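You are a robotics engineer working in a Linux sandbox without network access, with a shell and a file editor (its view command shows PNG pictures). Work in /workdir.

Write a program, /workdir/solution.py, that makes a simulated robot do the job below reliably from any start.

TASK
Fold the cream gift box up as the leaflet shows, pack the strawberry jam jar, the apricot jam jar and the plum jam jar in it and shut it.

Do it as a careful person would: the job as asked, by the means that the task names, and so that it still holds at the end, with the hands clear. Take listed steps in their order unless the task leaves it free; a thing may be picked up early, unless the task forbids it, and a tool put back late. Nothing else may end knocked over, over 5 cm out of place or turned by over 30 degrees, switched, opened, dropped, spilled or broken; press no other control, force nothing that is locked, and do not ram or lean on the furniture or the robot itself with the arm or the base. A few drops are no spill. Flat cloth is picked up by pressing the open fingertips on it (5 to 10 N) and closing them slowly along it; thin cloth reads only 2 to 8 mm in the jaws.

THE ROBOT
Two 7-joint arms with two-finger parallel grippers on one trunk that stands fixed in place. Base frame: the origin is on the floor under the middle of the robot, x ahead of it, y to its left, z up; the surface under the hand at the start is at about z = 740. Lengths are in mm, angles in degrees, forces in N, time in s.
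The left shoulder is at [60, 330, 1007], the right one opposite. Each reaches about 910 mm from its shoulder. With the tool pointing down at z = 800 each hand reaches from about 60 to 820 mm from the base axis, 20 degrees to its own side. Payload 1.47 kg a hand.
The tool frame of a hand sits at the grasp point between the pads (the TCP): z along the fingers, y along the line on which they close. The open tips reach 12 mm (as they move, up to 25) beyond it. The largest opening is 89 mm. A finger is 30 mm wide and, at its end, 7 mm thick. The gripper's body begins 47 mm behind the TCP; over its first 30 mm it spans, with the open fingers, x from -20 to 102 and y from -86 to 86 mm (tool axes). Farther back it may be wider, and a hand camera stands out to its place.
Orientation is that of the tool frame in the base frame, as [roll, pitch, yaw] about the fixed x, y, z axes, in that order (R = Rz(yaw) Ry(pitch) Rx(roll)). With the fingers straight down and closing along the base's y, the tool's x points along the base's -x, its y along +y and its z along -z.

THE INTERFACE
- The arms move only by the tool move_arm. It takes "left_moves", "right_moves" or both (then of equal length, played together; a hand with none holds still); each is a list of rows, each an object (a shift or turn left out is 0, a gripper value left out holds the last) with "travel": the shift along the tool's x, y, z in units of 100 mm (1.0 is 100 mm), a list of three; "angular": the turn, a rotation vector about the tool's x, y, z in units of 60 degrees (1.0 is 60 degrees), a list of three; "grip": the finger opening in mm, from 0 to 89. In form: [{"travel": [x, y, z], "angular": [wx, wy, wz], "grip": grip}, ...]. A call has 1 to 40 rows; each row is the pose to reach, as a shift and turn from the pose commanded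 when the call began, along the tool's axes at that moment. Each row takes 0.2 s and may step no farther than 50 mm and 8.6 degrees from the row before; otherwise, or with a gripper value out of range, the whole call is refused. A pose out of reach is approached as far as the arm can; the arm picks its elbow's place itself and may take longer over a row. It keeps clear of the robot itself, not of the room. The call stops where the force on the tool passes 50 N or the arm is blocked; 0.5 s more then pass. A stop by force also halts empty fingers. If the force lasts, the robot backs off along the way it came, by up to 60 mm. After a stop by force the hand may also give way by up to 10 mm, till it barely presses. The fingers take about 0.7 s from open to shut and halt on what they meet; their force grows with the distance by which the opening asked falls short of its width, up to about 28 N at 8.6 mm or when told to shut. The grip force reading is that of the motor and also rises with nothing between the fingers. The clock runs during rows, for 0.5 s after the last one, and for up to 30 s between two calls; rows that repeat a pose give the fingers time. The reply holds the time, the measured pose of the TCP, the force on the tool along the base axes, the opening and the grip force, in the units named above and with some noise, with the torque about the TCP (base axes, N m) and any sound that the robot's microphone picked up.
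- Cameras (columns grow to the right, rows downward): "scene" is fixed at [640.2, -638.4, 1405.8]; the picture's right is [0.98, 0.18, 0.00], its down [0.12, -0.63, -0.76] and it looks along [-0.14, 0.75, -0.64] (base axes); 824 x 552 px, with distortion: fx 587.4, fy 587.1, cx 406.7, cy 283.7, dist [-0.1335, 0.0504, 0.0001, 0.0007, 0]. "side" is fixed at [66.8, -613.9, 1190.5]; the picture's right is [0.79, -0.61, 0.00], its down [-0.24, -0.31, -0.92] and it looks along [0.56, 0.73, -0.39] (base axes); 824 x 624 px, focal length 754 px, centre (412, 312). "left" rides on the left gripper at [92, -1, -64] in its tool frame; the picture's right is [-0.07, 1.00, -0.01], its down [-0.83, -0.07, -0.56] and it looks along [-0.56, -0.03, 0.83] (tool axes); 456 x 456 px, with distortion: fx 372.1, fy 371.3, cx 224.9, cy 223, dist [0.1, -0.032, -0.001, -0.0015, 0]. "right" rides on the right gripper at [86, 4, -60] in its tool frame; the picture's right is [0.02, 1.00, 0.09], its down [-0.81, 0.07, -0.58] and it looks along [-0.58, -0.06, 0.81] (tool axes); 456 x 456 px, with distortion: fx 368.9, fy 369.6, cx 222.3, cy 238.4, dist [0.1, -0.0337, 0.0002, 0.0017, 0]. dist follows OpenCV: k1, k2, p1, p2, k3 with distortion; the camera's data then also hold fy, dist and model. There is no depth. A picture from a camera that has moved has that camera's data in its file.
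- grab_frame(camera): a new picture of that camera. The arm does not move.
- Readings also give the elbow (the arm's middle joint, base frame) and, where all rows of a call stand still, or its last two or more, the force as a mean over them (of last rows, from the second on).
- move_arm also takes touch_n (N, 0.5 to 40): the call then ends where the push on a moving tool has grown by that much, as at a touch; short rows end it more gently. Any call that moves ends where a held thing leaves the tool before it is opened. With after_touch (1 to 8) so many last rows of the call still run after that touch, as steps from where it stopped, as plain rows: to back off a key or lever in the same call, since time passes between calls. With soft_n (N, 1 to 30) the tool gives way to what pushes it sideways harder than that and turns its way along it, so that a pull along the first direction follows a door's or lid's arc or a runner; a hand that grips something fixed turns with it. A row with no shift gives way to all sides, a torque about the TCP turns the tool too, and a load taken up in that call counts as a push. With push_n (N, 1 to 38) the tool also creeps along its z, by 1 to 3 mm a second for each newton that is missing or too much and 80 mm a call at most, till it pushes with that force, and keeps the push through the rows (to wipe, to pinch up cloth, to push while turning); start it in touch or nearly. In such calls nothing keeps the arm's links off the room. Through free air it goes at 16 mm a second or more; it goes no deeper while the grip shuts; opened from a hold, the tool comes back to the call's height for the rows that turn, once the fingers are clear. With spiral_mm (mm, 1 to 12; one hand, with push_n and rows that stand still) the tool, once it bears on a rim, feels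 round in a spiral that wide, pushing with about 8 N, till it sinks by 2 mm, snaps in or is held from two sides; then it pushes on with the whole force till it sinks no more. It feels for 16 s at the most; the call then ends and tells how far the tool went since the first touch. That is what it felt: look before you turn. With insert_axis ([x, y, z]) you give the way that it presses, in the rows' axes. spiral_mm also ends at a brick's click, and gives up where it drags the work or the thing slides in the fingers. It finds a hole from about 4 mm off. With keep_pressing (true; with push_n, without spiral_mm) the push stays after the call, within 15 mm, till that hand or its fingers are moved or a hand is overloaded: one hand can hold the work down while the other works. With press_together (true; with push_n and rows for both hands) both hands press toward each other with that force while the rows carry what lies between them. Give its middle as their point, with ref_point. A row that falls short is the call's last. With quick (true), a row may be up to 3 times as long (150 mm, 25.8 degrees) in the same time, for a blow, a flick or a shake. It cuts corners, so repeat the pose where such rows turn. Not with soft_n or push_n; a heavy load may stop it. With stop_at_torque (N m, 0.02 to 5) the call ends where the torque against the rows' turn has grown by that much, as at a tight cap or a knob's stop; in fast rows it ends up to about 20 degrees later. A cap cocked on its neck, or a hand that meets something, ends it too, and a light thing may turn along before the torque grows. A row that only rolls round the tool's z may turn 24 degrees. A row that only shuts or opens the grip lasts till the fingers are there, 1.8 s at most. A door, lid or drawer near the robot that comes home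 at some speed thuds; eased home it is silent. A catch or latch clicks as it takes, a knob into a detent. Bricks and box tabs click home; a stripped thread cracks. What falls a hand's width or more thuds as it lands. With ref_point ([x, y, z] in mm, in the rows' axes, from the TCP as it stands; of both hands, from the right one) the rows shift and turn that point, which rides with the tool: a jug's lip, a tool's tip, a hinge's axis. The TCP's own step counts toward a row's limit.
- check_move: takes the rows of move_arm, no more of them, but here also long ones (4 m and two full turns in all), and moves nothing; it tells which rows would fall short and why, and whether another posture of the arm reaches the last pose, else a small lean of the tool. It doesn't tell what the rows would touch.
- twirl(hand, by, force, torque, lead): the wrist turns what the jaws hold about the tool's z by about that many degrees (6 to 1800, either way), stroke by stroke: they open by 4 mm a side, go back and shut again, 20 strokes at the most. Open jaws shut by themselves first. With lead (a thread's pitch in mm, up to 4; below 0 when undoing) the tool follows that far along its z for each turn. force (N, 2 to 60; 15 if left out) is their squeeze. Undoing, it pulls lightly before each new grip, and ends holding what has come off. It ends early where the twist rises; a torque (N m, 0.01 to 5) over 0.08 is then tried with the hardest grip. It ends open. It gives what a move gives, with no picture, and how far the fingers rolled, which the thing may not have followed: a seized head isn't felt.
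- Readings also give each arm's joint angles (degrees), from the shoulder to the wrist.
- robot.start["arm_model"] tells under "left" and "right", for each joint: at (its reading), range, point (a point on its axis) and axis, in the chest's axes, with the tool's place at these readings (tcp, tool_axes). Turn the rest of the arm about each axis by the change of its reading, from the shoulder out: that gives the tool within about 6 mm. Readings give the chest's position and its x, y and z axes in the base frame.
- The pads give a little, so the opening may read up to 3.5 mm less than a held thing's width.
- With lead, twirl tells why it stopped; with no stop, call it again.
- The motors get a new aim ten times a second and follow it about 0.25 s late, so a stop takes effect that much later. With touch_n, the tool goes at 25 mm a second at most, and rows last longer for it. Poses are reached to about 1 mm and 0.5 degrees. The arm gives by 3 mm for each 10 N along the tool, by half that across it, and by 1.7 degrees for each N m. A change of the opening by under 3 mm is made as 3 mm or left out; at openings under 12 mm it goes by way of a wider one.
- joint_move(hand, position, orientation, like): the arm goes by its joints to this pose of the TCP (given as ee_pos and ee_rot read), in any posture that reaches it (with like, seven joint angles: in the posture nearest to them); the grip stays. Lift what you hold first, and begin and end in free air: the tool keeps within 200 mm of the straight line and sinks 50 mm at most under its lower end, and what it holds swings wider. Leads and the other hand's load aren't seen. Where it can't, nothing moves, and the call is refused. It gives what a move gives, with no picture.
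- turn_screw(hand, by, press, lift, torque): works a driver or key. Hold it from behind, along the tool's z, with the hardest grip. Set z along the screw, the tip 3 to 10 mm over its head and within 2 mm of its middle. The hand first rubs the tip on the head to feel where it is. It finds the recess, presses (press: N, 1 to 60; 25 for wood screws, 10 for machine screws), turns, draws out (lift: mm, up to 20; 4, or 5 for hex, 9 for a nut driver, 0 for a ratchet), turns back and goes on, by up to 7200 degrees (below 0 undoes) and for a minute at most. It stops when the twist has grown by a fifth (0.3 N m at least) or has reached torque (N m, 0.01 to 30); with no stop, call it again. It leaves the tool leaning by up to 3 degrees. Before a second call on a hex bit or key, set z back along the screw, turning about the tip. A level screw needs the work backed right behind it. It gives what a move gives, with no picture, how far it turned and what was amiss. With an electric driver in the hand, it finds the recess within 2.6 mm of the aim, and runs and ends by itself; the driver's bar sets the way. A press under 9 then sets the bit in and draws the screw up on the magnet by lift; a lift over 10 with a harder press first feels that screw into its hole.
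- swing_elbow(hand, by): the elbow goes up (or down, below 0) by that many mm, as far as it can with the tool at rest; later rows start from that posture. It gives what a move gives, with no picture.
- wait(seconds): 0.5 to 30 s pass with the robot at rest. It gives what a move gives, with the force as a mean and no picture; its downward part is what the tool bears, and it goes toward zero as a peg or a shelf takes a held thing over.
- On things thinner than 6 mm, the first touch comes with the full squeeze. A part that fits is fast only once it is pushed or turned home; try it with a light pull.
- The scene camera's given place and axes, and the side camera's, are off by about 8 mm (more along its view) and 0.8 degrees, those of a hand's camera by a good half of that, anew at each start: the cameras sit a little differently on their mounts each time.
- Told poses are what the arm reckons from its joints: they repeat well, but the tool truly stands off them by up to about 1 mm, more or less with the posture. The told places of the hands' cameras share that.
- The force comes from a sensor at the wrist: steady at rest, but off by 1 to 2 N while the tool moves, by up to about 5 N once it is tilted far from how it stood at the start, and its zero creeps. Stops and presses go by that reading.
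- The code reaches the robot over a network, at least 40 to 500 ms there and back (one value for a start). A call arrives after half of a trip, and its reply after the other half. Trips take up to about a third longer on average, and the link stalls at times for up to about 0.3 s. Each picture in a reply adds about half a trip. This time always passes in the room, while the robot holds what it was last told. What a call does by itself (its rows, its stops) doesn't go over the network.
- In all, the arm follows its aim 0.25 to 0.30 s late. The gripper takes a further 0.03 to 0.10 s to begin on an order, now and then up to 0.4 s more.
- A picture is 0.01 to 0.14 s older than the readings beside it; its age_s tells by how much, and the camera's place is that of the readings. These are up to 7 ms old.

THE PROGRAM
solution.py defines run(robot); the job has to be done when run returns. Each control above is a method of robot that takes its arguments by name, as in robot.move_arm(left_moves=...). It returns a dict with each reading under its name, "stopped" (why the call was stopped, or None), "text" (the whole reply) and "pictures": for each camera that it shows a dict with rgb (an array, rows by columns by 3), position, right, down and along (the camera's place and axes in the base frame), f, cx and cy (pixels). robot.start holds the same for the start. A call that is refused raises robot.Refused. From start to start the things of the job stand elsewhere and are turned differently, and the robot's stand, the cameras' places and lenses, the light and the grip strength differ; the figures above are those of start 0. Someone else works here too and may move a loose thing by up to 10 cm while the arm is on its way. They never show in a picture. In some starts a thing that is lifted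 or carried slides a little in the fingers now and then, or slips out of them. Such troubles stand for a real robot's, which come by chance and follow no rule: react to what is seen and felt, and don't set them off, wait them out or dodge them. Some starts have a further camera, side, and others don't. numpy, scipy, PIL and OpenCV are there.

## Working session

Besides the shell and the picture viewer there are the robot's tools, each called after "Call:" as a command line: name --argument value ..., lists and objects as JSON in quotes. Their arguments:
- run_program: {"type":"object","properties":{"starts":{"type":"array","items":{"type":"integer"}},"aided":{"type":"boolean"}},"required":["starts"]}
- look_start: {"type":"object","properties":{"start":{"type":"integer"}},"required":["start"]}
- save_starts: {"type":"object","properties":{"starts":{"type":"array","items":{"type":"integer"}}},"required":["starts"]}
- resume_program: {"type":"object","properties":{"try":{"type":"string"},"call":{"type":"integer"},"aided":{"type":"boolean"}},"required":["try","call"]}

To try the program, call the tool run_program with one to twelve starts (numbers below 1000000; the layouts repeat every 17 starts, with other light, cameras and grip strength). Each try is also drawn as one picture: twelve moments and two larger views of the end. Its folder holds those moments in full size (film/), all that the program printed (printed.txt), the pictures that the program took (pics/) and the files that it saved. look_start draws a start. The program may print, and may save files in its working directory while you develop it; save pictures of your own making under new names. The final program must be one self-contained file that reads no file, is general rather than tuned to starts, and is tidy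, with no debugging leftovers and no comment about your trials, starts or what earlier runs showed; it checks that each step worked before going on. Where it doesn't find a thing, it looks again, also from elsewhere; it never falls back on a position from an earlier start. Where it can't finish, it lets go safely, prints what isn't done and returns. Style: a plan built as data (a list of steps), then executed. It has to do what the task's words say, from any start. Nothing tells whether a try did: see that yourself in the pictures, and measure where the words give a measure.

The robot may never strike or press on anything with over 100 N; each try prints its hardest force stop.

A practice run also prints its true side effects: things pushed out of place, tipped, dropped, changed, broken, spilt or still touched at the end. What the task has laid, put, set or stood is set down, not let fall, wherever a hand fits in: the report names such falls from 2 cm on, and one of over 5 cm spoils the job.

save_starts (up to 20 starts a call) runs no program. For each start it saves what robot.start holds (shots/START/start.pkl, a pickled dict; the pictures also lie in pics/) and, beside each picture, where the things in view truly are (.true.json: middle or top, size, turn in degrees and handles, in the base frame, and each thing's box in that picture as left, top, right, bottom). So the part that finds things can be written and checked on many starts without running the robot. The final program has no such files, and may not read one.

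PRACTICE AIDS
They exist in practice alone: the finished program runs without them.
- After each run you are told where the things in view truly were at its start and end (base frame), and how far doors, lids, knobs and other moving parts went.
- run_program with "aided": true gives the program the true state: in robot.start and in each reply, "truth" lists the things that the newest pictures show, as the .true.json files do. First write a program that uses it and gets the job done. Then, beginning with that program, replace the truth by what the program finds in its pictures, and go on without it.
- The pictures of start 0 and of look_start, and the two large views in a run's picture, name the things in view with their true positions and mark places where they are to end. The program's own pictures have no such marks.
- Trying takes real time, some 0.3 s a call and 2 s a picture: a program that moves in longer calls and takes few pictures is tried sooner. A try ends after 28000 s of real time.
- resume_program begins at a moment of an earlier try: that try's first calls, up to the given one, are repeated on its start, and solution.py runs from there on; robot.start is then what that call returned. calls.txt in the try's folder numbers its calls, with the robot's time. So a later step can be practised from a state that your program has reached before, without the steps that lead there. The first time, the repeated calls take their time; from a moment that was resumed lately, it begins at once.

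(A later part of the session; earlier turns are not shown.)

Call:
run_program --starts '[18,19,24,26,27,28,29,31,32]' --aided true

```text
start 18: the program ran to its end; ended at 996 s after 707 calls; force stops 0; side effects: none; picture: runs/079_start18/film.png
truly, at the start (base frame, mm): cream gift box middle [474.0, -67.0, 737.0], turned -167.0 degrees; strawberry jam jar middle [620.0, 97.0, 754.0], turned -87.0 degrees; cream gift box inside top [475.0, -71.0, 738.0], turned -167.0 degrees; apricot jam jar middle [505.0, 171.0, 754.0], turned 65.0 degrees; plum jam jar middle [455.0, 208.0, 754.0], turned -17.0 degrees; cream gift box right back ear middle [381.0, -175.0, 737.0], turned to -0.0 degrees (shut 90.0, open 0.0); cream gift box back wall middle [493.0, -151.0, 737.0], turned to 0.0 degrees (shut 90.0, open 0.0); cream gift box left front ear middle [567.0, 40.0, 737.0], turned to -0.0 degrees (shut 90.0, open 0.0); cream gift box right lid wing middle [411.0, -257.0, 737.0], turned to 0.0 degrees (shut 90.0, open 0.0); cream gift box right outer wall middle [354.0, -95.0, 737.0], turned to -0.0 degrees (shut 90.0, open 0.0); cream gift box lid middle [512.0, -233.0, 737.0], turned to -0.0 degrees (shut 90.0, open 0.0); cream gift box front wall middle [455.0, 16.0, 737.0], turned to 0.0 degrees (shut 90.0, open 0.0); cream gift box right wall top middle [323.0, -102.0, 737.0], turned to -0.0 degrees (shut 90.0, open 0.0); cream gift box right inner wall middle [292.0, -109.0, 737.0], turned to -0.0 degrees (shut 90.0, open 0.0); cream gift box left back ear middle [605.0, -124.0, 737.0], turned to -0.0 degrees (shut 90.0, open 0.0); cream gift box right front ear middle [343.0, -11.0, 737.0], turned to 0.0 degrees (shut 90.0,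 open 0.0)
truly, at the end (base frame, mm): cream gift box middle [451.0, 16.0, 737.0], turned -88.0 degrees; cream gift box right wall top middle [455.0, -74.0, 795.0], turned to 91.3 degrees (shut 90.0, open 0.0); cream gift box right front ear middle [423.0, -75.0, 765.0], turned to 89.5 degrees (shut 90.0, open 0.0); cream gift box right lid wing middle [454.0, -66.0, 772.0], turned to 89.5 degrees (shut 90.0, open 0.0); cream gift box right outer wall middle [455.0, -77.0, 766.0], turned to 89.5 degrees (shut 90.0, open 0.0); cream gift box right inner wall middle [454.0, -70.0, 766.0], turned to 88.0 degrees (shut 90.0, open 0.0); cream gift box left wall top middle [447.0, 107.0, 795.0], turned to 90.2 degrees (shut 90.0, open 0.0); cream gift box lid middle [451.0, 16.0, 793.0], turned to 90.3 degrees (shut 90.0, open 0.0); cream gift box tuck flap middle [397.0, 14.0, 767.0], turned to 89.3 degrees (shut 90.0, open 0.0); cream gift box front wall middle [394.0, 14.0, 765.0], turned to 89.4 degrees (shut 90.0, open 0.0); cream gift box left outer wall middle [447.0, 110.0, 766.0], turned to 89.5 degrees (shut 90.0, open 0.0); cream gift box left lid wing middle [448.0, 98.0, 772.0], turned to 90.3 degrees (shut 90.0, open 0.0); cream gift box left inner wall middle [447.0, 103.0, 766.0], turned to 89.1 degrees (shut 90.0, open 0.0); cream gift box back wall middle [507.0, 19.0, 766.0], turned to 91.0 degrees (shut 90.0, open 0.0); cartridge middle [574.0, -356.0, 774.0], turned -99.0 degrees; new cartridge middle [513.0, -393.0, 774.0], turned -44.0 degrees
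truly, parts that move: cream gift box right back ear turns from 90 (shut) to 0 (open) degrees: -0 at the start, -78.8 to 156.1 on the way, 89.5 at the end; cream gift box back wall turns from 90 (shut) to 0 (open) degrees: 0 at the start, 0 to 163.3 on the way, 91 at the end; cream gift box left front ear turns from 90 (shut) to 0 (open) degrees: -0 at the start, -75.1 to 160.9 on the way, 89.5 at the end; cream gift box right lid wing turns from 90 (shut) to 0 (open) degrees: 0 at the start, -2.2 to 171.1 on the way, 89.5 at the end; cream gift box right outer wall turns from 90 (shut) to 0 (open) degrees: -0 at the start, -0 to 90.4 on the way, 89.5 at the end; cream gift box lid turns from 90 (shut) to 0 (open) degrees: -0 at the start, -1.6 to 90.3 on the way, 90.3 at the end; cream gift box front wall turns from 90 (shut) to 0 (open) degrees: 0 at the start, 0 to 161.8 on the way, 89.4 at the end; cream gift box right wall top turns from 90 (shut) to 0 (open) degrees: -0 at the start, -0 to 99.3 on the way, 91.3 at the end

start 19: the program ran to its end; ended at 1118 s after 613 calls; force stops 0; side effects: none; picture: runs/079_start19/film.png
truly, at the start (base frame, mm): cream gift box middle [570.0, -127.0, 740.0], turned -76.0 degrees; strawberry jam jar middle [673.0, 277.0, 759.0], turned 6.0 degrees; cream gift box inside top [574.0, -126.0, 741.0], turned -76.0 degrees; apricot jam jar middle [625.0, 189.0, 759.0], turned -159.0 degrees; plum jam jar middle [490.0, 185.0, 759.0], turned 67.0 degrees; cream gift box front wall middle [487.0, -147.0, 740.0], turned to 0.0 degrees (shut 90.0, open 0.0); cream gift box right front ear middle [515.0, -258.0, 740.0], turned to -0.0 degrees (shut 90.0, open 0.0); cream gift box left front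 ear middle [461.0, -35.0, 740.0], turned to -0.0 degrees (shut 90.0, open 0.0); cream gift box left inner wall middle [526.0, 55.0, 740.0], turned to 0.0 degrees (shut 90.0, open 0.0); cream gift box left wall top middle [533.0, 24.0, 740.0], turned to 0.0 degrees (shut 90.0, open 0.0); cream gift box right outer wall middle [599.0, -246.0, 740.0], turned to -0.0 degrees (shut 90.0, open 0.0); cream gift box left outer wall middle [541.0, -8.0, 740.0], turned to -0.0 degrees (shut 90.0, open 0.0); cream gift box right wall top middle [606.0, -277.0, 740.0], turned to 0.0 degrees (shut 90.0, open 0.0); cream gift box right inner wall middle [614.0, -308.0, 740.0], turned to 0.0 degrees (shut 90.0, open 0.0); cream gift box back wall middle [653.0, -106.0, 740.0], turned to -0.0 degrees (shut 90.0, open 0.0); mixer handle middle [453.0, -468.0, 757.0], turned 8.0 degrees
truly, at the end (base frame, mm): cream gift box middle [493.0, -51.0, 740.0], turned -99.0 degrees; cream gift box right wall top middle [479.0, -140.0, 798.0], turned to 92.6 degrees (shut 90.0, open 0.0); cream gift box right front ear middle [447.0, -135.0, 768.0], turned to 89.5 degrees (shut 90.0, open 0.0); cream gift box right lid wing middle [480.0, -131.0, 775.0], turned to 91.1 degrees (shut 90.0, open 0.0); cream gift box right outer wall middle [478.0, -143.0, 769.0], turned to 89.5 degrees (shut 90.0, open 0.0); cream gift box right inner wall middle [479.0, -136.0, 769.0], turned to 86.6 degrees (shut 90.0, open 0.0); cream gift box lid middle [494.0, -51.0, 796.0], turned to 90.8 degrees (shut 90.0, open 0.0); cream gift box left wall top middle [508.0, 38.0, 798.0], turned to 90.9 degrees (shut 90.0, open 0.0); cream gift box tuck flap middle [440.0, -42.0, 769.0], turned to 88.8 degrees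 (shut 90.0, open 0.0); cream gift box front wall middle [437.0, -42.0, 769.0], turned to 89.2 degrees (shut 90.0, open 0.0); cream gift box left outer wall middle [509.0, 41.0, 769.0], turned to 89.5 degrees (shut 90.0, open 0.0); cream gift box left lid wing middle [507.0, 30.0, 775.0], turned to 91.0 degrees (shut 90.0, open 0.0); cream gift box left inner wall middle [507.0, 34.0, 769.0], turned to 88.4 degrees (shut 90.0, open 0.0); cream gift box back wall middle [549.0, -60.0, 769.0], turned to 90.9 degrees (shut 90.0, open 0.0); mixer handle middle [453.0, -468.0, 757.0], turned 8.0 degrees; thrust ring middle [551.0, -423.0, 743.0], turned -82.0 degrees
truly, parts that move: cream gift box front wall turns from 90 (shut) to 0 (open) degrees: 0 at the start, 0 to 162.4 on the way, 89.2 at the end; cream gift box right front ear turns from 90 (shut) to 0 (open) degrees: -0 at the start, -77.2 to 158.8 on the way, 89.5 at the end; cream gift box left front ear turns from 90 (shut) to 0 (open) degrees: -0 at the start, -77.2 to 161.3 on the way, 89.5 at the end; cream gift box left inner wall turns from 90 (shut) to 0 (open) degrees: 0 at the start, 0 to 110.2 on the way, 88.4 at the end; cream gift box left wall top turns from 90 (shut) to 0 (open) degrees: 0 at the start, -0.3 to 93.9 on the way, 90.9 at the end; cream gift box right outer wall turns from 90 (shut) to 0 (open) degrees: -0 at the start, -0 to 90.4 on the way, 89.5 at the end; cream gift box left outer wall turns from 90 (shut) to 0 (open) degrees: -0 at the start, -0.1 to 90.4 on the way, 89.5 at the end; cream gift box right wall top turns from 90 (shut) to 0 (open) degrees: 0 at the start, 0 to 98.9 on the way, 92.6 at the end

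start 24: the program ran to its end; ended at 1070 s after 663 calls; force stops 0; side effects: none; picture: runs/079_start24/film.png
truly, at the start (base frame, mm): cream gift box middle [569.0, 93.0, 744.0], turned -162.0 degrees; strawberry jam jar middle [521.0, 297.0, 762.0], turned 82.0 degrees; cream gift box inside top [570.0, 89.0, 746.0], turned -162.0 degrees; apricot jam jar middle [462.0, 267.0, 762.0], turned -169.0 degrees; plum jam jar middle [683.0, 302.0, 762.0], turned -32.0 degrees; cream gift box right back ear middle [486.0, -23.0, 744.0], turned to 0.0 degrees (shut 90.0, open 0.0); cream gift box right lid wing middle [523.0, -101.0, 744.0], turned to 0.0 degrees (shut 90.0, open 0.0); cream gift box right wall top middle [421.0, 44.0, 744.0], turned to 0.0 degrees (shut 90.0, open 0.0); cream gift box right outer wall middle [452.0, 54.0, 744.0], turned to -0.0 degrees (shut 90.0, open 0.0); cream gift box right inner wall middle [391.0, 35.0, 744.0], turned to 0.0 degrees (shut 90.0, open 0.0); cream gift box back wall middle [595.0, 11.0, 744.0], turned to -0.0 degrees (shut 90.0, open 0.0); cream gift box lid middle [621.0, -68.0, 744.0], turned to -0.0 degrees (shut 90.0, open 0.0); cream gift box right front ear middle [433.0, 137.0, 744.0], turned to -0.0 degrees (shut 90.0, open 0.0); cream gift box tuck flap middle [646.0, -145.0, 744.0], turned to -0.0 degrees (shut 90.0, open 0.0); mixer handle middle [459.0, -293.0, 760.0], turned -31.0 degrees; cream gift box front wall middle [542.0, 174.0, 744.0], turned to 0.0 degrees (shut 90.0, open 0.0)
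truly, at the end (base frame, mm): cream gift box middle [446.0, 52.0, 744.0], turned -94.0 degrees; cream gift box right wall top middle [439.0, -38.0, 802.0], turned to 92.7 degrees (shut 90.0, open 0.0); cream gift box right front ear middle [407.0, -36.0, 773.0], turned to 89.5 degrees (shut 90.0, open 0.0); cream gift box right lid wing middle [440.0, -30.0, 780.0], turned to 90.1 degrees (shut 90.0, open 0.0); cream gift box right outer wall middle [439.0, -42.0, 774.0], turned to 89.5 degrees (shut 90.0, open 0.0); cream gift box right inner wall middle [440.0, -34.0, 774.0], turned to 86.5 degrees (shut 90.0, open 0.0); cream gift box lid middle [447.0, 52.0, 801.0], turned to 90.6 degrees (shut 90.0, open 0.0); cream gift box left wall top middle [453.0, 142.0, 803.0], turned to 88.8 degrees (shut 90.0, open 0.0); cream gift box tuck flap middle [392.0, 56.0, 774.0], turned to 88.9 degrees (shut 90.0, open 0.0); cream gift box front wall middle [389.0, 56.0, 773.0], turned to 89.2 degrees (shut 90.0, open 0.0); cream gift box left outer wall middle [453.0, 145.0, 774.0], turned to 89.5 degrees (shut 90.0, open 0.0); cream gift box left lid wing middle [452.0, 134.0, 780.0], turned to 89.7 degrees (shut 90.0, open 0.0); cream gift box left inner wall middle [452.0, 138.0, 774.0], turned to 90.5 degrees (shut 90.0, open 0.0); cream gift box back wall middle [502.0, 48.0, 774.0], turned to 91.0 degrees (shut 90.0, open 0.0); mixer handle middle [459.0, -293.0, 760.0], turned -31.0 degrees; new cartridge middle [576.0, -338.0, 782.0], turned -82.0 degrees
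truly, parts that move: cream gift box right back ear turns from 90 (shut) to 0 (open) degrees: 0 at the start, -78.8 to 156.9 on the way, 89.5 at the end; cream gift box right lid wing turns from 90 (shut) to 0 (open) degrees: 0 at the start, -1.9 to 171.2 on the way, 90.1 at the end; cream gift box right wall top turns from 90 (shut) to 0 (open) degrees: 0 at the start, 0 to 99.2 on the way, 92.7 at the end; cream gift box right outer wall turns from 90 (shut) to 0 (open) degrees: -0 at the start, -0.2 to 90.4 on the way, 89.5 at the end; cream gift box right inner wall turns from 90 (shut) to 0 (open) degrees: 0 at the start, 0 to 109.6 on the way, 86.5 at the end; cream gift box back wall turns from 90 (shut) to 0 (open) degrees: -0 at the start, -0.1 to 163 on the way, 91 at the end; cream gift box lid turns from 90 (shut) to 0 (open) degrees: -0 at the start, -1.3 to 90.6 on the way, 90.6 at the end; cream gift box right front ear turns from 90 (shut) to 0 (open) degrees: -0 at the start, -76.6 to 159.6 on the way, 89.5 at the end

start 26: the program ran to its end; ended at 1298 s after 822 calls; force stops 0; side effects: none; picture: runs/079_start26/film.png
truly, at the start (base frame, mm): cream gift box middle [494.0, -34.0, 744.0], turned 180.0 degrees; strawberry jam jar middle [441.0, 321.0, 761.0], turned -42.0 degrees; cream gift box inside top [494.0, -38.0, 745.0], turned 180.0 degrees; apricot jam jar middle [552.0, 341.0, 761.0], turned -18.0 degrees; plum jam jar middle [361.0, 334.0, 761.0], turned -52.0 degrees; cream gift box front wall middle [494.0, 51.0, 744.0], turned to 0.0 degrees (shut 90.0, open 0.0); cream gift box right outer wall middle [371.0, -33.0, 744.0], turned to -0.0 degrees (shut 90.0, open 0.0); cream gift box right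 front ear middle [379.0, 51.0, 744.0], turned to 0.0 degrees (shut 90.0, open 0.0); cream gift box back wall middle [493.0, -120.0, 744.0], turned to 0.0 degrees (shut 90.0, open 0.0); cream gift box right wall top middle [339.0, -33.0, 744.0], turned to -0.0 degrees (shut 90.0, open 0.0); cream gift box right back ear middle [378.0, -117.0, 744.0], turned to -0.0 degrees (shut 90.0, open 0.0); cream gift box left front ear middle [609.0, 49.0, 744.0], turned to 0.0 degrees (shut 90.0, open 0.0); cream gift box left outer wall middle [616.0, -35.0, 744.0], turned to -0.0 degrees (shut 90.0, open 0.0); cream gift box right inner wall middle [307.0, -33.0, 744.0], turned to -0.0 degrees (shut 90.0, open 0.0); cream gift box left back ear middle [608.0, -119.0, 744.0], turned to -0.0 degrees (shut 90.0, open 0.0); cream gift box left wall top middle [648.0, -35.0, 744.0], turned to 0.0 degrees (shut 90.0, open 0.0)
truly, at the end (base frame, mm): cream gift box middle [440.0, 20.0, 744.0], turned -85.0 degrees; cream gift box right wall top middle [448.0, -69.0, 802.0], turned to 90.9 degrees (shut 90.0, open 0.0); cream gift box right front ear middle [416.0, -72.0, 772.0], turned to 89.5 degrees (shut 90.0, open 0.0); cream gift box right lid wing middle [448.0, -60.0, 778.0], turned to 92.1 degrees (shut 90.0, open 0.0); cream gift box right outer wall middle [448.0, -73.0, 773.0], turned to 89.5 degrees (shut 90.0, open 0.0); cream gift box right inner wall middle [448.0, -66.0, 773.0], turned to 88.4 degrees (shut 90.0, open 0.0); cream gift box lid middle [440.0, 20.0, 799.0], turned to 91.4 degrees (shut 90.0, open 0.0); cream gift box front wall middle [383.0, 15.0, 773.0], turned to 89.2 degrees (shut 90.0, open 0.0); cream gift box left wall top middle [432.0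, 110.0, 802.0], turned to 90.6 degrees (shut 90.0, open 0.0); cream gift box tuck flap middle [386.0, 16.0, 772.0], turned to 88.1 degrees (shut 90.0, open 0.0); cream gift box left outer wall middle [431.0, 114.0, 773.0], turned to 89.5 degrees (shut 90.0, open 0.0); cream gift box left lid wing middle [433.0, 102.0, 778.0], turned to 90.5 degrees (shut 90.0, open 0.0); cream gift box left inner wall middle [432.0, 106.0, 773.0], turned to 88.7 degrees (shut 90.0, open 0.0); cream gift box back wall middle [496.0, 26.0, 773.0], turned to 91.0 degrees (shut 90.0, open 0.0); thrust ring middle [404.0, -323.0, 747.0], turned -108.0 degrees; mixer handle middle [322.0, -387.0, 759.0], turned -15.0 degrees
truly, parts that move: cream gift box front wall turns from 90 (shut) to 0 (open) degrees: 0 at the start, 0 to 162 on the way, 89.2 at the end; cream gift box right outer wall turns from 90 (shut) to 0 (open) degrees: -0 at the start, -0 to 90.4 on the way, 89.5 at the end; cream gift box right front ear turns from 90 (shut) to 0 (open) degrees: 0 at the start, -76 to 159.1 on the way, 89.5 at the end; cream gift box back wall turns from 90 (shut) to 0 (open) degrees: 0 at the start, 0 to 163 on the way, 91 at the end; cream gift box right wall top turns from 90 (shut) to 0 (open) degrees: -0 at the start, -0 to 99.1 on the way, 90.9 at the end; cream gift box right back ear turns from 90 (shut) to 0 (open) degrees: -0 at the start, -78.8 to 155.2 on the way, 89.5 at the end; cream gift box left front ear turns from 90 (shut) to 0 (open) degrees: 0 at the start, -76 to 163.1 on the way, 89.5 at the end; cream gift box left outer wall turns from 90 (shut) to 0 (open) degrees: -0 at the start, -0 to 90.4 on the way, 89.5 at the end

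start 27: the program ran to its end; ended at 1229 s after 678 calls; force stops 0; side effects: none; picture: runs/079_start27/film.png
truly, at the start (base frame, mm): cream gift box middle [574.0, -215.0, 740.0], turned -130.0 degrees; strawberry jam jar middle [760.0, -7.0, 757.0], turned 33.0 degrees; cream gift box inside top [577.0, -217.0, 741.0], turned -130.0 degrees; apricot jam jar middle [723.0, 61.0, 757.0], turned -89.0 degrees; plum jam jar middle [851.0, 70.0, 757.0], turned -149.0 degrees; cream gift box right outer wall middle [496.0, -309.0, 740.0], turned to 0.1 degrees (shut 90.0, open 0.0); cream gift box right back ear middle [565.0, -357.0, 740.0], turned to -0.0 degrees (shut 90.0, open 0.0); cream gift box right wall top middle [475.0, -334.0, 740.0], turned to 0.0 degrees (shut 90.0, open 0.0); cream gift box back wall middle [640.0, -269.0, 740.0], turned to -0.0 degrees (shut 90.0, open 0.0); cream gift box right inner wall middle [455.0, -358.0, 740.0], turned to 0.0 degrees (shut 90.0, open 0.0); cream gift box right front ear middle [436.0, -249.0, 740.0], turned to -0.0 degrees (shut 90.0, open 0.0); cream gift box front wall middle [508.0, -160.0, 740.0], turned to 0.0 degrees (shut 90.0, open 0.0); cream gift box right lid wing middle [639.0, -403.0, 740.0], turned to 0.0 degrees (shut 90.0, open 0.0); cream gift box lid middle [704.0, -323.0, 740.0], turned to 0.0 degrees (shut 90.0, open 0.0); cartridge middle [497.0, -499.0, 777.0], turned -140.0 degrees; cream gift box left back ear middle [712.0, -180.0, 740.0], turned to 0.0 degrees (shut 90.0, open 0.0)
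truly, at the end (base frame, mm): cream gift box middle [614.0, -152.0, 740.0], turned -81.0 degrees; cream gift box right wall top middle [628.0, -241.0, 798.0], turned to 92.7 degrees (shut 90.0, open 0.0); cream gift box right front ear middle [596.0, -245.0, 768.0], turned to 89.5 degrees (shut 90.0, open 0.0); cream gift box right lid wing middle [627.0, -232.0, 774.0], turned to 90.4 degrees (shut 90.0, open 0.0); cream gift box right outer wall middle [628.0, -244.0, 769.0], turned to 89.5 degrees (shut 90.0, open 0.0); cream gift box right inner wall middle [627.0, -237.0, 769.0], turned to 86.6 degrees (shut 90.0, open 0.0); cream gift box lid middle [615.0, -151.0, 795.0], turned to 91.4 degrees (shut 90.0, open 0.0); cream gift box left wall top middle [600.0, -62.0, 798.0], turned to 89.6 degrees (shut 90.0, open 0.0); cream gift box front wall middle [558.0, -160.0, 768.0], turned to 89.2 degrees (shut 90.0, open 0.0); cream gift box tuck flap middle [561.0, -160.0, 768.0], turned to 88.1 degrees (shut 90.0, open 0.0); cream gift box left outer wall middle [600.0, -59.0, 769.0], turned to 89.5 degrees (shut 90.0, open 0.0); cream gift box left lid wing middle [602.0, -71.0, 774.0], turned to 91.2 degrees (shut 90.0, open 0.0); cream gift box left inner wall middle [601.0, -66.0, 769.0], turned to 89.7 degrees (shut 90.0, open 0.0); cream gift box back wall middle [669.0, -143.0, 769.0], turned to 91.0 degrees (shut 90.0, open 0.0); cartridge middle [497.0, -499.0, 777.0], turned -140.0 degrees; thrust ring middle [400.0, -460.0, 743.0], turned -145.0 degrees
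truly, parts that move: cream gift box right outer wall turns from 90 (shut) to 0 (open) degrees: 0.1 at the start, -0 to 90.4 on the way, 89.5 at the end; cream gift box right back ear turns from 90 (shut) to 0 (open) degrees: -0 at the start, -78.8 to 155.1 on the way, 89.5 at the end; cream gift box right wall top turns from 90 (shut) to 0 (open) degrees: 0 at the start, 0 to 99 on the way, 92.7 at the end; cream gift box back wall turns from 90 (shut) to 0 (open) degrees: -0 at the start, -0 to 162.7 on the way, 91 at the end; cream gift box right inner wall turns from 90 (shut) to 0 (open) degrees: 0 at the start, 0 to 109.7 on the way, 86.6 at the end; cream gift box right front ear turns from 90 (shut) to 0 (open) degrees: -0 at the start, -75.9 to 159.9 on the way, 89.5 at the end; cream gift box front wall turns from 90 (shut) to 0 (open) degrees: 0 at the start, 0 to 162 on the way, 89.2 at the end; cream gift box right lid wing turns from 90 (shut) to 0 (open) degrees: 0 at the start, -1.6 to 171.6 on the way, 90.4 at the end

start 28: the program ran to its end; ended at 973 s after 674 calls; force stops 0; side effects: none; picture: runs/079_start28/film.png
truly, at the start (base frame, mm): cream gift box middle [464.0, -59.0, 748.0], turned -70.0 degrees; strawberry jam jar middle [569.0, 200.0, 767.0], turned 38.0 degrees; cream gift box inside top [468.0, -58.0, 749.0], turned -70.0 degrees; apricot jam jar middle [447.0, 229.0, 767.0], turned 104.0 degrees; plum jam jar middle [472.0, 292.0, 767.0], turned -53.0 degrees; cream gift box right front ear middle [424.0, -196.0, 748.0], turned to -0.0 degrees (shut 90.0, open 0.0); cream gift box front wall middle [384.0, -88.0, 748.0], turned to 0.0 degrees (shut 90.0, open 0.0); cream gift box right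 outer wall middle [505.0, -174.0, 748.0], turned to -0.0 degrees (shut 90.0, open 0.0); cream gift box right wall top middle [516.0, -205.0, 748.0], turned to 0.0 degrees (shut 90.0, open 0.0); cream gift box right inner wall middle [527.0, -235.0, 748.0], turned to 0.0 degrees (shut 90.0, open 0.0); cream gift box right back ear middle [582.0, -139.0, 748.0], turned to 0.0 degrees (shut 90.0, open 0.0); cream gift box back wall middle [545.0, -30.0, 748.0], turned to -0.0 degrees (shut 90.0, open 0.0); cream gift box left front ear middle [346.0, 20.0, 748.0], turned to -0.0 degrees (shut 90.0, open 0.0); cream gift box left outer wall middle [422.0, 56.0, 748.0], turned to -0.0 degrees (shut 90.0, open 0.0); cream gift box left back ear middle [504.0, 77.0, 748.0], turned to 0.0 degrees (shut 90.0, open 0.0); cream gift box right lid wing middle [659.0, -99.0, 748.0], turned to 0.0 degrees (shut 90.0, open 0.0)
truly, at the end (base frame, mm): cream gift box middle [462.0, -44.0, 748.0], turned -88.0 degrees; cream gift box left wall top middle [459.0, 46.0, 806.0], turned to 91.0 degrees (shut 90.0, open 0.0); cream gift box right wall top middle [464.0, -134.0, 806.0], turned to 92.7 degrees (shut 90.0, open 0.0); cream gift box left outer wall middle [459.0, 49.0, 777.0], turned to 89.5 degrees (shut 90.0, open 0.0); cream gift box left lid wing middle [460.0, 38.0, 783.0], turned to 90.2 degrees (shut 90.0, open 0.0); cream gift box left inner wall middle [459.0, 42.0, 777.0], turned to 88.3 degrees (shut 90.0, open 0.0); cream gift box left front ear middle [427.0, 45.0, 776.0], turned to 89.5 degrees (shut 90.0, open 0.0); cream gift box right outer wall middle [464.0, -138.0, 777.0], turned to 89.5 degrees (shut 90.0, open 0.0); cream gift box right lid wing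 middle [465.0, -126.0, 783.0], turned to 89.3 degrees (shut 90.0, open 0.0); cream gift box right inner wall middle [464.0, -130.0, 777.0], turned to 86.6 degrees (shut 90.0, open 0.0); mixer handle middle [403.0, -406.0, 762.0], turned -15.0 degrees; cream gift box lid middle [462.0, -44.0, 804.0], turned to 91.1 degrees (shut 90.0, open 0.0); cream gift box back wall middle [518.0, -42.0, 777.0], turned to 91.0 degrees (shut 90.0, open 0.0); cream gift box tuck flap middle [408.0, -46.0, 776.0], turned to 88.4 degrees (shut 90.0, open 0.0); cream gift box front wall middle [405.0, -46.0, 777.0], turned to 89.2 degrees (shut 90.0, open 0.0); thrust ring middle [487.0, -427.0, 751.0], turned -121.0 degrees
truly, parts that move: cream gift box right front ear turns from 90 (shut) to 0 (open) degrees: -0 at the start, -75.4 to 158.7 on the way, 89.5 at the end; cream gift box front wall turns from 90 (shut) to 0 (open) degrees: 0 at the start, 0 to 161.9 on the way, 89.2 at the end; cream gift box right outer wall turns from 90 (shut) to 0 (open) degrees: -0 at the start, -0 to 90.4 on the way, 89.5 at the end; cream gift box right wall top turns from 90 (shut) to 0 (open) degrees: 0 at the start, 0 to 99.2 on the way, 92.7 at the end; cream gift box right inner wall turns from 90 (shut) to 0 (open) degrees: 0 at the start, 0 to 109.2 on the way, 86.6 at the end; cream gift box right back ear turns from 90 (shut) to 0 (open) degrees: 0 at the start, -78.8 to 156.3 on the way, 89.5 at the end; cream gift box back wall turns from 90 (shut) to 0 (open) degrees: -0 at the start, -0 to 163.1 on the way, 91 at the end; cream gift box left front ear turns from 90 (shut) to 0 (open) degrees: -0 at the start, -75.4 to 159.5 on the way, 89.5 at the end

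start 29: the program ran to its end; ended at 1027 s after 699 calls; force stops 0; side effects: none; picture: runs/079_start29/film.png
truly, at the start (base frame, mm): cream gift box middle [526.0, 30.0, 741.0], turned -177.0 degrees; strawberry jam jar middle [663.0, 321.0, 758.0], turned 140.0 degrees; cream gift box inside top [526.0, 26.0, 742.0], turned -177.0 degrees; apricot jam jar middle [402.0, 418.0, 758.0], turned -166.0 degrees; plum jam jar middle [538.0, 278.0, 758.0], turned 30.0 degrees; cream gift box back wall middle [531.0, -56.0, 741.0], turned to -0.0 degrees (shut 90.0, open 0.0); cream gift box right back ear middle [416.0, -61.0, 741.0], turned to 0.0 degrees (shut 90.0, open 0.0); cream gift box lid middle [535.0, -139.0, 741.0], turned to -0.0 degrees (shut 90.0, open 0.0); cream gift box right lid wing middle [432.0, -146.0, 741.0], turned to 0.0 degrees (shut 90.0, open 0.0); cream gift box right outer wall middle [404.0, 23.0, 741.0], turned to -0.0 degrees (shut 90.0, open 0.0); cream gift box tuck flap middle [540.0, -220.0, 741.0], turned to -0.0 degrees (shut 90.0, open 0.0); cream gift box right wall top middle [372.0, 21.0, 741.0], turned to -0.0 degrees (shut 90.0, open 0.0); cream gift box left back ear middle [645.0, -48.0, 741.0], turned to 0.0 degrees (shut 90.0, open 0.0); cream gift box left lid wing middle [639.0, -135.0, 741.0], turned to 0.0 degrees (shut 90.0, open 0.0); cream gift box right inner wall middle [340.0, 20.0, 741.0], turned to -0.0 degrees (shut 90.0, open 0.0); cream gift box front wall middle [521.0, 115.0, 741.0], turned to 0.0 degrees (shut 90.0, open 0.0)
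truly, at the end (base frame, mm): cream gift box middle [439.0, 55.0, 741.0], turned -92.0 degrees; cream gift box left wall top middle [442.0, 145.0, 799.0], turned to 89.7 degrees (shut 90.0, open 0.0); cream gift box right wall top middle [435.0, -35.0, 798.0], turned to 92.6 degrees (shut 90.0, open 0.0); cream gift box left outer wall middle [442.0, 148.0, 770.0], turned to 89.5 degrees (shut 90.0, open 0.0); cream gift box left lid wing middle [442.0, 137.0, 775.0], turned to 89.4 degrees (shut 90.0, open 0.0); cream gift box left inner wall middle [442.0, 141.0, 770.0], turned to 89.6 degrees (shut 90.0, open 0.0); cream gift box right outer wall middle [435.0, -39.0, 770.0], turned to 89.5 degrees (shut 90.0, open 0.0); cream gift box right lid wing middle [436.0, -27.0, 775.0], turned to 89.9 degrees (shut 90.0, open 0.0); cream gift box right front ear middle [403.0, -34.0, 769.0], turned to 89.5 degrees (shut 90.0, open 0.0); cream gift box right inner wall middle [436.0, -32.0, 770.0], turned to 86.7 degrees (shut 90.0, open 0.0); cream gift box lid middle [439.0, 55.0, 797.0], turned to 91.5 degrees (shut 90.0, open 0.0); cream gift box tuck flap middle [385.0, 57.0, 769.0], turned to 88.0 degrees (shut 90.0, open 0.0); cream gift box front wall middle [382.0, 57.0, 769.0], turned to 89.2 degrees (shut 90.0, open 0.0); cream gift box back wall middle [495.0, 53.0, 770.0], turned to 90.6 degrees (shut 90.0, open 0.0); new cartridge middle [558.0, -302.0, 778.0], turned -134.0 degrees; mixer handle middle [387.0, -376.0, 757.0], turned -30.0 degrees
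truly, parts that move: cream gift box back wall turns from 90 (shut) to 0 (open) degrees: -0 at the start, -0 to 163.2 on the way, 90.6 at the end; cream gift box right back ear turns from 90 (shut) to 0 (open) degrees: 0 at the start, -78.8 to 155.8 on the way, 89.5 at the end; cream gift box lid turns from 90 (shut) to 0 (open) degrees: -0 at the start, -1.9 to 91.5 on the way, 91.5 at the end; cream gift box right lid wing turns from 90 (shut) to 0 (open) degrees: 0 at the start, -1.4 to 172 on the way, 89.9 at the end; cream gift box right outer wall turns from 90 (shut) to 0 (open) degrees: -0 at the start, -2.4 to 90.4 on the way, 89.5 at the end; cream gift box tuck flap turns from 90 (shut) to 0 (open) degrees: -0 at the start, -1.2 to 111.8 on the way, 88 at the end; cream gift box right wall top turns from 90 (shut) to 0 (open) degrees: -0 at the start, -0 to 99.1 on the way, 92.6 at the end; cream gift box left back ear turns from 90 (shut) to 0 (open) degrees: 0 at the start, -78.8 to 155.2 on the way, 89.5 at the end

start 31: the program ran to its end; ended at 1188 s after 709 calls; force stops 0; side effects: none; picture: runs/079_start31/film.png
truly, at the start (base frame, mm): cream gift box middle [606.0, -123.0, 739.0], turned -99.0 degrees; strawberry jam jar middle [602.0, 316.0, 755.0], turned -27.0 degrees; cream gift box inside top [609.0, -124.0, 740.0], turned -99.0 degrees; apricot jam jar middle [742.0, 116.0, 755.0], turned 26.0 degrees; plum jam jar middle [545.0, 191.0, 755.0], turned 169.0 degrees; cream gift box right front ear middle [504.0, -223.0, 739.0], turned to -0.0 degrees (shut 90.0, open 0.0); cream gift box front wall middle [521.0, -109.0, 739.0], turned to 0.0 degrees (shut 90.0, open 0.0); cream gift box right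 outer wall middle [586.0, -244.0, 739.0], turned to 0.2 degrees (shut 90.0, open 0.0); cream gift box right wall top middle [580.0, -276.0, 739.0], turned to 0.0 degrees (shut 90.0, open 0.0); cream gift box right inner wall middle [575.0, -307.0, 739.0], turned to 0.0 degrees (shut 90.0, open 0.0); cream gift box left front ear middle [541.0, 4.0, 739.0], turned to 0.0 degrees (shut 90.0, open 0.0); mixer handle middle [483.0, -421.0, 754.0], turned -6.0 degrees; cream gift box left inner wall middle [636.0, 61.0, 739.0], turned to 0.0 degrees (shut 90.0, open 0.0); cream gift box left wall top middle [631.0, 30.0, 739.0], turned to 0.0 degrees (shut 90.0, open 0.0); cream gift box right back ear middle [670.0, -250.0, 739.0], turned to -0.0 degrees (shut 90.0, open 0.0); cream gift box left outer wall middle [625.0, -2.0, 739.0], turned to -0.0 degrees (shut 90.0, open 0.0)
truly, at the end (base frame, mm): cream gift box middle [500.0, 5.0, 739.0], turned -96.0 degrees; cream gift box right wall top middle [490.0, -85.0, 796.0], turned to 92.7 degrees (shut 90.0, open 0.0); cream gift box right front ear middle [459.0, -81.0, 767.0], turned to 89.5 degrees (shut 90.0, open 0.0); cream gift box right lid wing middle [492.0, -76.0, 773.0], turned to 90.4 degrees (shut 90.0, open 0.0); cream gift box right outer wall middle [490.0, -88.0, 768.0], turned to 89.5 degrees (shut 90.0, open 0.0); cream gift box right inner wall middle [491.0, -81.0, 768.0], turned to 86.6 degrees (shut 90.0, open 0.0); cream gift box left wall top middle [511.0, 95.0, 797.0], turned to 91.6 degrees (shut 90.0, open 0.0); cream gift box lid middle [501.0, 5.0, 794.0], turned to 91.5 degrees (shut 90.0, open 0.0); cream gift box front wall middle [444.0, 11.0, 767.0], turned to 89.2 degrees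 (shut 90.0, open 0.0); cream gift box tuck flap middle [447.0, 11.0, 767.0], turned to 88.0 degrees (shut 90.0, open 0.0); cream gift box left outer wall middle [511.0, 98.0, 768.0], turned to 89.5 degrees (shut 90.0, open 0.0); cream gift box left lid wing middle [510.0, 86.0, 773.0], turned to 90.2 degrees (shut 90.0, open 0.0); cream gift box left inner wall middle [510.0, 91.0, 768.0], turned to 87.7 degrees (shut 90.0, open 0.0); cream gift box back wall middle [556.0, -1.0, 768.0], turned to 90.7 degrees (shut 90.0, open 0.0); mixer handle middle [483.0, -421.0, 754.0], turned -6.0 degrees; new cartridge middle [678.0, -375.0, 776.0], turned -62.0 degrees
truly, parts that move: cream gift box right front ear turns from 90 (shut) to 0 (open) degrees: -0 at the start, -76.2 to 157.5 on the way, 89.5 at the end; cream gift box front wall turns from 90 (shut) to 0 (open) degrees: 0 at the start, 0 to 162.1 on the way, 89.2 at the end; cream gift box right outer wall turns from 90 (shut) to 0 (open) degrees: 0.2 at the start, -0 to 90.4 on the way, 89.5 at the end; cream gift box right wall top turns from 90 (shut) to 0 (open) degrees: 0 at the start, 0 to 99.2 on the way, 92.7 at the end; cream gift box right inner wall turns from 90 (shut) to 0 (open) degrees: 0 at the start, 0 to 109 on the way, 86.6 at the end; cream gift box left front ear turns from 90 (shut) to 0 (open) degrees: 0 at the start, -76.2 to 162.5 on the way, 89.5 at the end; cream gift box left inner wall turns from 90 (shut) to 0 (open) degrees: 0 at the start, 0 to 110.7 on the way, 87.7 at the end; cream gift box left wall top turns from 90 (shut) to 0 (open) degrees: 0 at the start, -0.3 to 93.9 on the way, 91.6 at the end

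start 32: the program ran to its end; ended at 1008 s after 649 calls; force stops 0; side effects: none; picture: runs/079_start32/film.png
truly, at the start (base frame, mm): cream gift box middle [621.0, -327.0, 749.0], turned -48.0 degrees; strawberry jam jar middle [742.0, -80.0, 768.0], turned -108.0 degrees; cream gift box inside top [624.0, -324.0, 751.0], turned -48.0 degrees; apricot jam jar middle [635.0, -74.0, 768.0], turned -92.0 degrees; plum jam jar middle [798.0, -28.0, 768.0], turned -14.0 degrees; cream gift box left front ear middle [481.0, -299.0, 749.0], turned to -0.0 degrees (shut 90.0, open 0.0); mixer handle middle [287.0, -464.0, 766.0], turned -42.0 degrees; cream gift box front wall middle [558.0, -384.0, 749.0], turned to 0.0 degrees (shut 90.0, open 0.0); cream gift box left outer wall middle [538.0, -236.0, 749.0], turned to -0.0 degrees (shut 90.0, open 0.0); cream gift box left wall top middle [516.0, -212.0, 749.0], turned to 0.0 degrees (shut 90.0, open 0.0); cream gift box left inner wall middle [495.0, -189.0, 749.0], turned to 0.0 degrees (shut 90.0, open 0.0); new cartridge middle [419.0, -592.0, 787.0], turned -144.0 degrees; cream gift box left back ear middle [606.0, -185.0, 749.0], turned to 0.0 degrees (shut 90.0, open 0.0); cartridge middle [488.0, -605.0, 787.0], turned -138.0 degrees; cream gift box right front ear middle [636.0, -469.0, 749.0], turned to -0.0 degrees (shut 90.0, open 0.0); cream gift box back wall middle [684.0, -269.0, 749.0], turned to -0.0 degrees (shut 90.0, open 0.0)
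truly, at the end (base frame, mm): cream gift box middle [563.0, -273.0, 749.0], turned -83.0 degrees; cream gift box right wall top middle [574.0, -363.0, 807.0], turned to 92.6 degrees (shut 90.0, open 0.0); cream gift box right front ear middle [543.0, -367.0, 777.0], turned to 89.5 degrees (shut 90.0, open 0.0); cream gift box right lid wing middle [573.0, -355.0, 785.0], turned to 89.8 degrees (shut 90.0, open 0.0); cream gift box right outer wall middle [575.0, -366.0, 779.0], turned to 89.5 degrees (shut 90.0, open 0.0); cream gift box right inner wall middle [574.0, -359.0, 779.0], turned to 86.6 degrees (shut 90.0, open 0.0); cream gift box left wall top middle [551.0, -184.0, 807.0], turned to 89.9 degrees (shut 90.0, open 0.0); cream gift box lid middle [563.0, -273.0, 806.0], turned to 90.3 degrees (shut 90.0, open 0.0); cream gift box tuck flap middle [509.0, -280.0, 779.0], turned to 89.3 degrees (shut 90.0, open 0.0); cream gift box front wall middle [506.0, -281.0, 778.0], turned to 89.1 degrees (shut 90.0, open 0.0); cream gift box left outer wall middle [551.0, -180.0, 779.0], turned to 89.5 degrees (shut 90.0, open 0.0); cream gift box left lid wing middle [552.0, -192.0, 785.0], turned to 91.0 degrees (shut 90.0, open 0.0); cream gift box left inner wall middle [552.0, -188.0, 779.0], turned to 89.4 degrees (shut 90.0, open 0.0); cream gift box back wall middle [618.0, -266.0, 779.0], turned to 91.3 degrees (shut 90.0, open 0.0); mixer handle middle [287.0, -464.0, 766.0], turned -42.0 degrees; cartridge middle [488.0, -605.0, 787.0], turned -138.0 degrees
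truly, parts that move: cream gift box left front ear turns from 90 (shut) to 0 (open) degrees: -0 at the start, -76.9 to 164.4 on the way, 89.5 at the end; cream gift box front wall turns from 90 (shut) to 0 (open) degrees: 0 at the start, 0 to 162.3 on the way, 89.1 at the end; cream gift box left outer wall turns from 90 (shut) to 0 (open) degrees: -0 at the start, -0.2 to 90.5 on the way, 89.5 at the end; cream gift box left wall top turns from 90 (shut) to 0 (open) degrees: 0 at the start, -0.4 to 93.9 on the way, 89.9 at the end; cream gift box left inner wall turns from 90 (shut) to 0 (open) degrees: 0 at the start, 0 to 110.5 on the way, 89.4 at the end; cream gift box left back ear turns from 90 (shut) to 0 (open) degrees: 0 at the start, -78.8 to 153.7 on the way, 89.5 at the end; cream gift box right front ear turns from 90 (shut) to 0 (open) degrees: -0 at the start, -76.9 to 160.4 on the way, 89.5 at the end; cream gift box back wall turns from 90 (shut) to 0 (open) degrees: -0 at the start, -0 to 163 on the way, 91.3 at the end
```

```bash
cd /workdir; python3 dev/sm.py 079 | cut -c1-170
```

```text
== 079_start18
14 [321] t=433 fold the left front ear in
 loc 616 0.76 err[-0.5 -0.3 0.3 0.1] fw=94(82) lfe=93(83) rfe=-46(-38)
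15 [333] t=452 fold the left back ear in
 loc 632 0.76 err[-0.3 -0.2 0.3 0.1] fw=94(82) lfe=93(83) lbe=79 rfe=-46(-38)
16 [342] t=466 bend the left side up
 loc 585 0.84 err[-0.3 -0.1 0.3 0.1] lfe=93(83) lwt=14(14)
36 [674] t=929 shut the lid
 loc 339 0.55 err[0. 3. 0.3 0.2] l=91(90)
37 [695] t=966 take the hands away
The box is folded, packed and shut.
END
  elbow 0
== 079_start19
5 [137] t=228 bend the right back ear up
 SETBACK the right back ear stands at 8 degrees
14 [274] t=483 fold the left front ear in
 loc 651 0.78 err[0.3 0.8 0.6 0.1] fw=93(84) lfe=92(84) rfe=-48(-42)
15 [283] t=502 fold the left back ear in
 loc 672 0.80 err[0.4 0.8 0.6 0.1] fw=93(84) lfe=92(84) lbe=81 rfe=-49(-42)
25 [393] t=734 roll the right inner wall in
 loc 333 0.53 err[ 1.1 1.4 0.3 -0.3] row=90
29 [486] t=889 pack the third jar
 loc 314 0.55 err[2.6 5.9 0.6 0.2]
 loc 330 0.62 err[3.2 7. 0.6 0.3]
30 [515] t=933 turn the box into reach
 loc 332 0.64 err[3.7 7.9 0.6 0.4]
37 [605] t=1100 take the hands away
 loc 199 0.68 err[ 0.6 1.8 0.6 -0.2] l=90(91) tf=79(89)
The box is folded, packed and shut.
END
  elbow 0
== 079_start24
36 [631] t=1007 shut the lid
 loc 183 0.72 err[ 0.8 1. 0.2 -1. ] l=91(91)
37 [652] t=1048 take the hands away
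 loc 226 0.75 err[ 0.8 -1. 0.2 -0.9] l=91(91)
The box is folded, packed and shut.
END
  elbow 0
== 079_start26
31 [599] t=926 bend the lid's wings
 loc 441 0.64 err[-1.1 0.5 0.7 0.1] llw=-12(48) rlw=54(48)
36 [686] t=1060 shut the lid
 SETBACK the lid stands at 85 degrees
35 [728] t=1128 bend the tuck flap
 loc 336 0.45 err[-1.9 0.4 0.7 0.1] l=36(90) tf=55(89)
36 [733] t=1131 shut the lid
 loc 297 0.62 err[-1.1 1. 0.7 0.1] l=82(91)
 SETBACK the lid stands at 84 degrees
34 [768] t=1205 back the box
 loc 279 0.53 err[-1.1 0.1 0.7 0.1] l=82(91)
35 [776] t=1217 bend the tuck flap
 loc 288 0.44 err[-1.3 -0.1 0.7 0.2] l=52(91) tf=78(88)
37 [802] t=1274 take the hands away
 loc 319 0.61 err[-0.8 -0.7 0.7 -0.3] l=81(91) tf=83(88)
The box is folded, packed and shut.
END
  elbow 353.9
== 079_start27
5 [155] t=259 bend the right back ear up
 SETBACK the right back ear stands at 4 degrees
36 [650] t=1157 shut the lid
 !! J6 657
 !! J6 658
 loc 260 0.50 err[ 1.2 -0. 0.2 -0.5] l=89(91)
37 [670] t=1199 take the hands away
The box is folded, packed and shut.
END
  elbow 361.2
== 079_start28
36 [639] t=902 shut the lid
 loc 333 0.49 err[-0.3 4.5 0.8 0.4] l=58(91)
 loc 203 0.65 err[ 1.4 -0.4 0.8 -1. ] l=91(91)
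37 [666] t=963 take the hands away
The box is folded, packed and shut.
END
  elbow 0
== 079_start29
24 [418] t=626 raise the right side
 loc 262 0.63 err[-0.6 -0.8 0.3 0.4] l=-12(-1) row=41(41)
25 [427] t=644 roll the right inner wall in
 loc 219 0.49 err[ 0. -0.1 -0. 0.1] l=-9(-1) row=90(90)
26 [449] t=690 let go of the left wall
 loc 190 0.49 err[-0.2 0.7 0.3 0.1] l=-9(-1)
27 [460] t=705 pack the first jar
 loc 168 0.42 err[-1.1 -2.1 0.3 0.2] l=-10(-1)
 loc 176 0.42 err[-0.9 -1.1 0.3 0.6] l=-9(-1)
28 [498] t=752 pack the second jar
 loc 168 0.41 err[-1. -2. 0.3 0.2] l=-9(-1)
 loc 175 0.43 err[-0.7 -0.7 0.3 0.4] l=-9(-1)
29 [533] t=796 pack the third jar
 loc 158 0.39 err[-1. -1.8 0.3 0.2] l=-7(-1)
 loc 157 0.53 err[ 4.7 4.9 0.3 -2. ]
30 [570] t=839 turn the box into reach
 loc 157 0.53 err[ 4.8 5. 0.3 -2. ]
31 [575] t=843 bend the lid's wings
 loc 375 0.69 err[-0.4 -0.1 0.3 0. ] llw=48(48) rlw=55(46)
36 [651] t=951 shut the lid
 loc 255 0.61 err[-0.2 2.3 0.3 -0.1] l=63(92) tf=102(88)
37 [678] t=998 take the hands away
 loc 268 0.49 err[-0.2 1. 0.3 -0.3] l=81(92)
The box is folded, packed and shut.
END
  elbow 366.1
== 079_start31
0 [0] t=0 find the blank and the jars
 err[-2. -1.3 -1.2 -0.4] work [ 507.5 2.5 736. -100. ] jars [603. 315.] [741. 114.] [546. 190.]
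5 [171] t=263 bend the right back ear up
 SETBACK the right back ear stands at 0 degrees
5 [200] t=300 bend the right back ear up
 SETBACK the right back ear stands at 0 degrees
5 [228] t=338 bend the right back ear up
 SETBACK the right back ear stands at 2 degrees
36 [681] t=1132 shut the lid
 loc 182 0.60 err[ 0.7 -1.8 -1.5 -1. ] l=92(92)
37 [701] t=1173 take the hands away
 loc 214 0.64 err[ 0.7 -1.7 -1.5 -0.9] l=91(92)
The box is folded, packed and shut.
END
  elbow 0
== 079_start32
0 [0] t=0 find the blank and the jars
 err[-2.5 1.8 1.2 0.2] work [ 557.5 -272.5 749. -96. ] jars [740. -78.] [633. -73.] [795. -26.]
2 [66] t=106 slide the blank to the work place
 loc 888 0.96 err[-2.1 2. 1.2 0.2]
 loc 861 0.97 err[-1.5 2.5 0.8 0.1]
 loc 844 0.97 err[-1.6 2. 0.9 -0.1]
 loc 818 0.97 err[-2. 1.6 1.1 0.1]
24 [380] t=600 raise the right side
 loc 357 0.57 err[-2.1 -0.2 1. -0.1] row=39
25 [389] t=615 roll the right inner wall in
 loc 201 0.58 err[ 0.3 0.5 1. -1.2] row=90(90)
36 [619] t=948 shut the lid
 !! J6 626
 !! J6 627
 !! J6 628
 !! J6 629
37 [641] t=994 take the hands away
The box is folded, packed and shut.
END
  elbow 0
```

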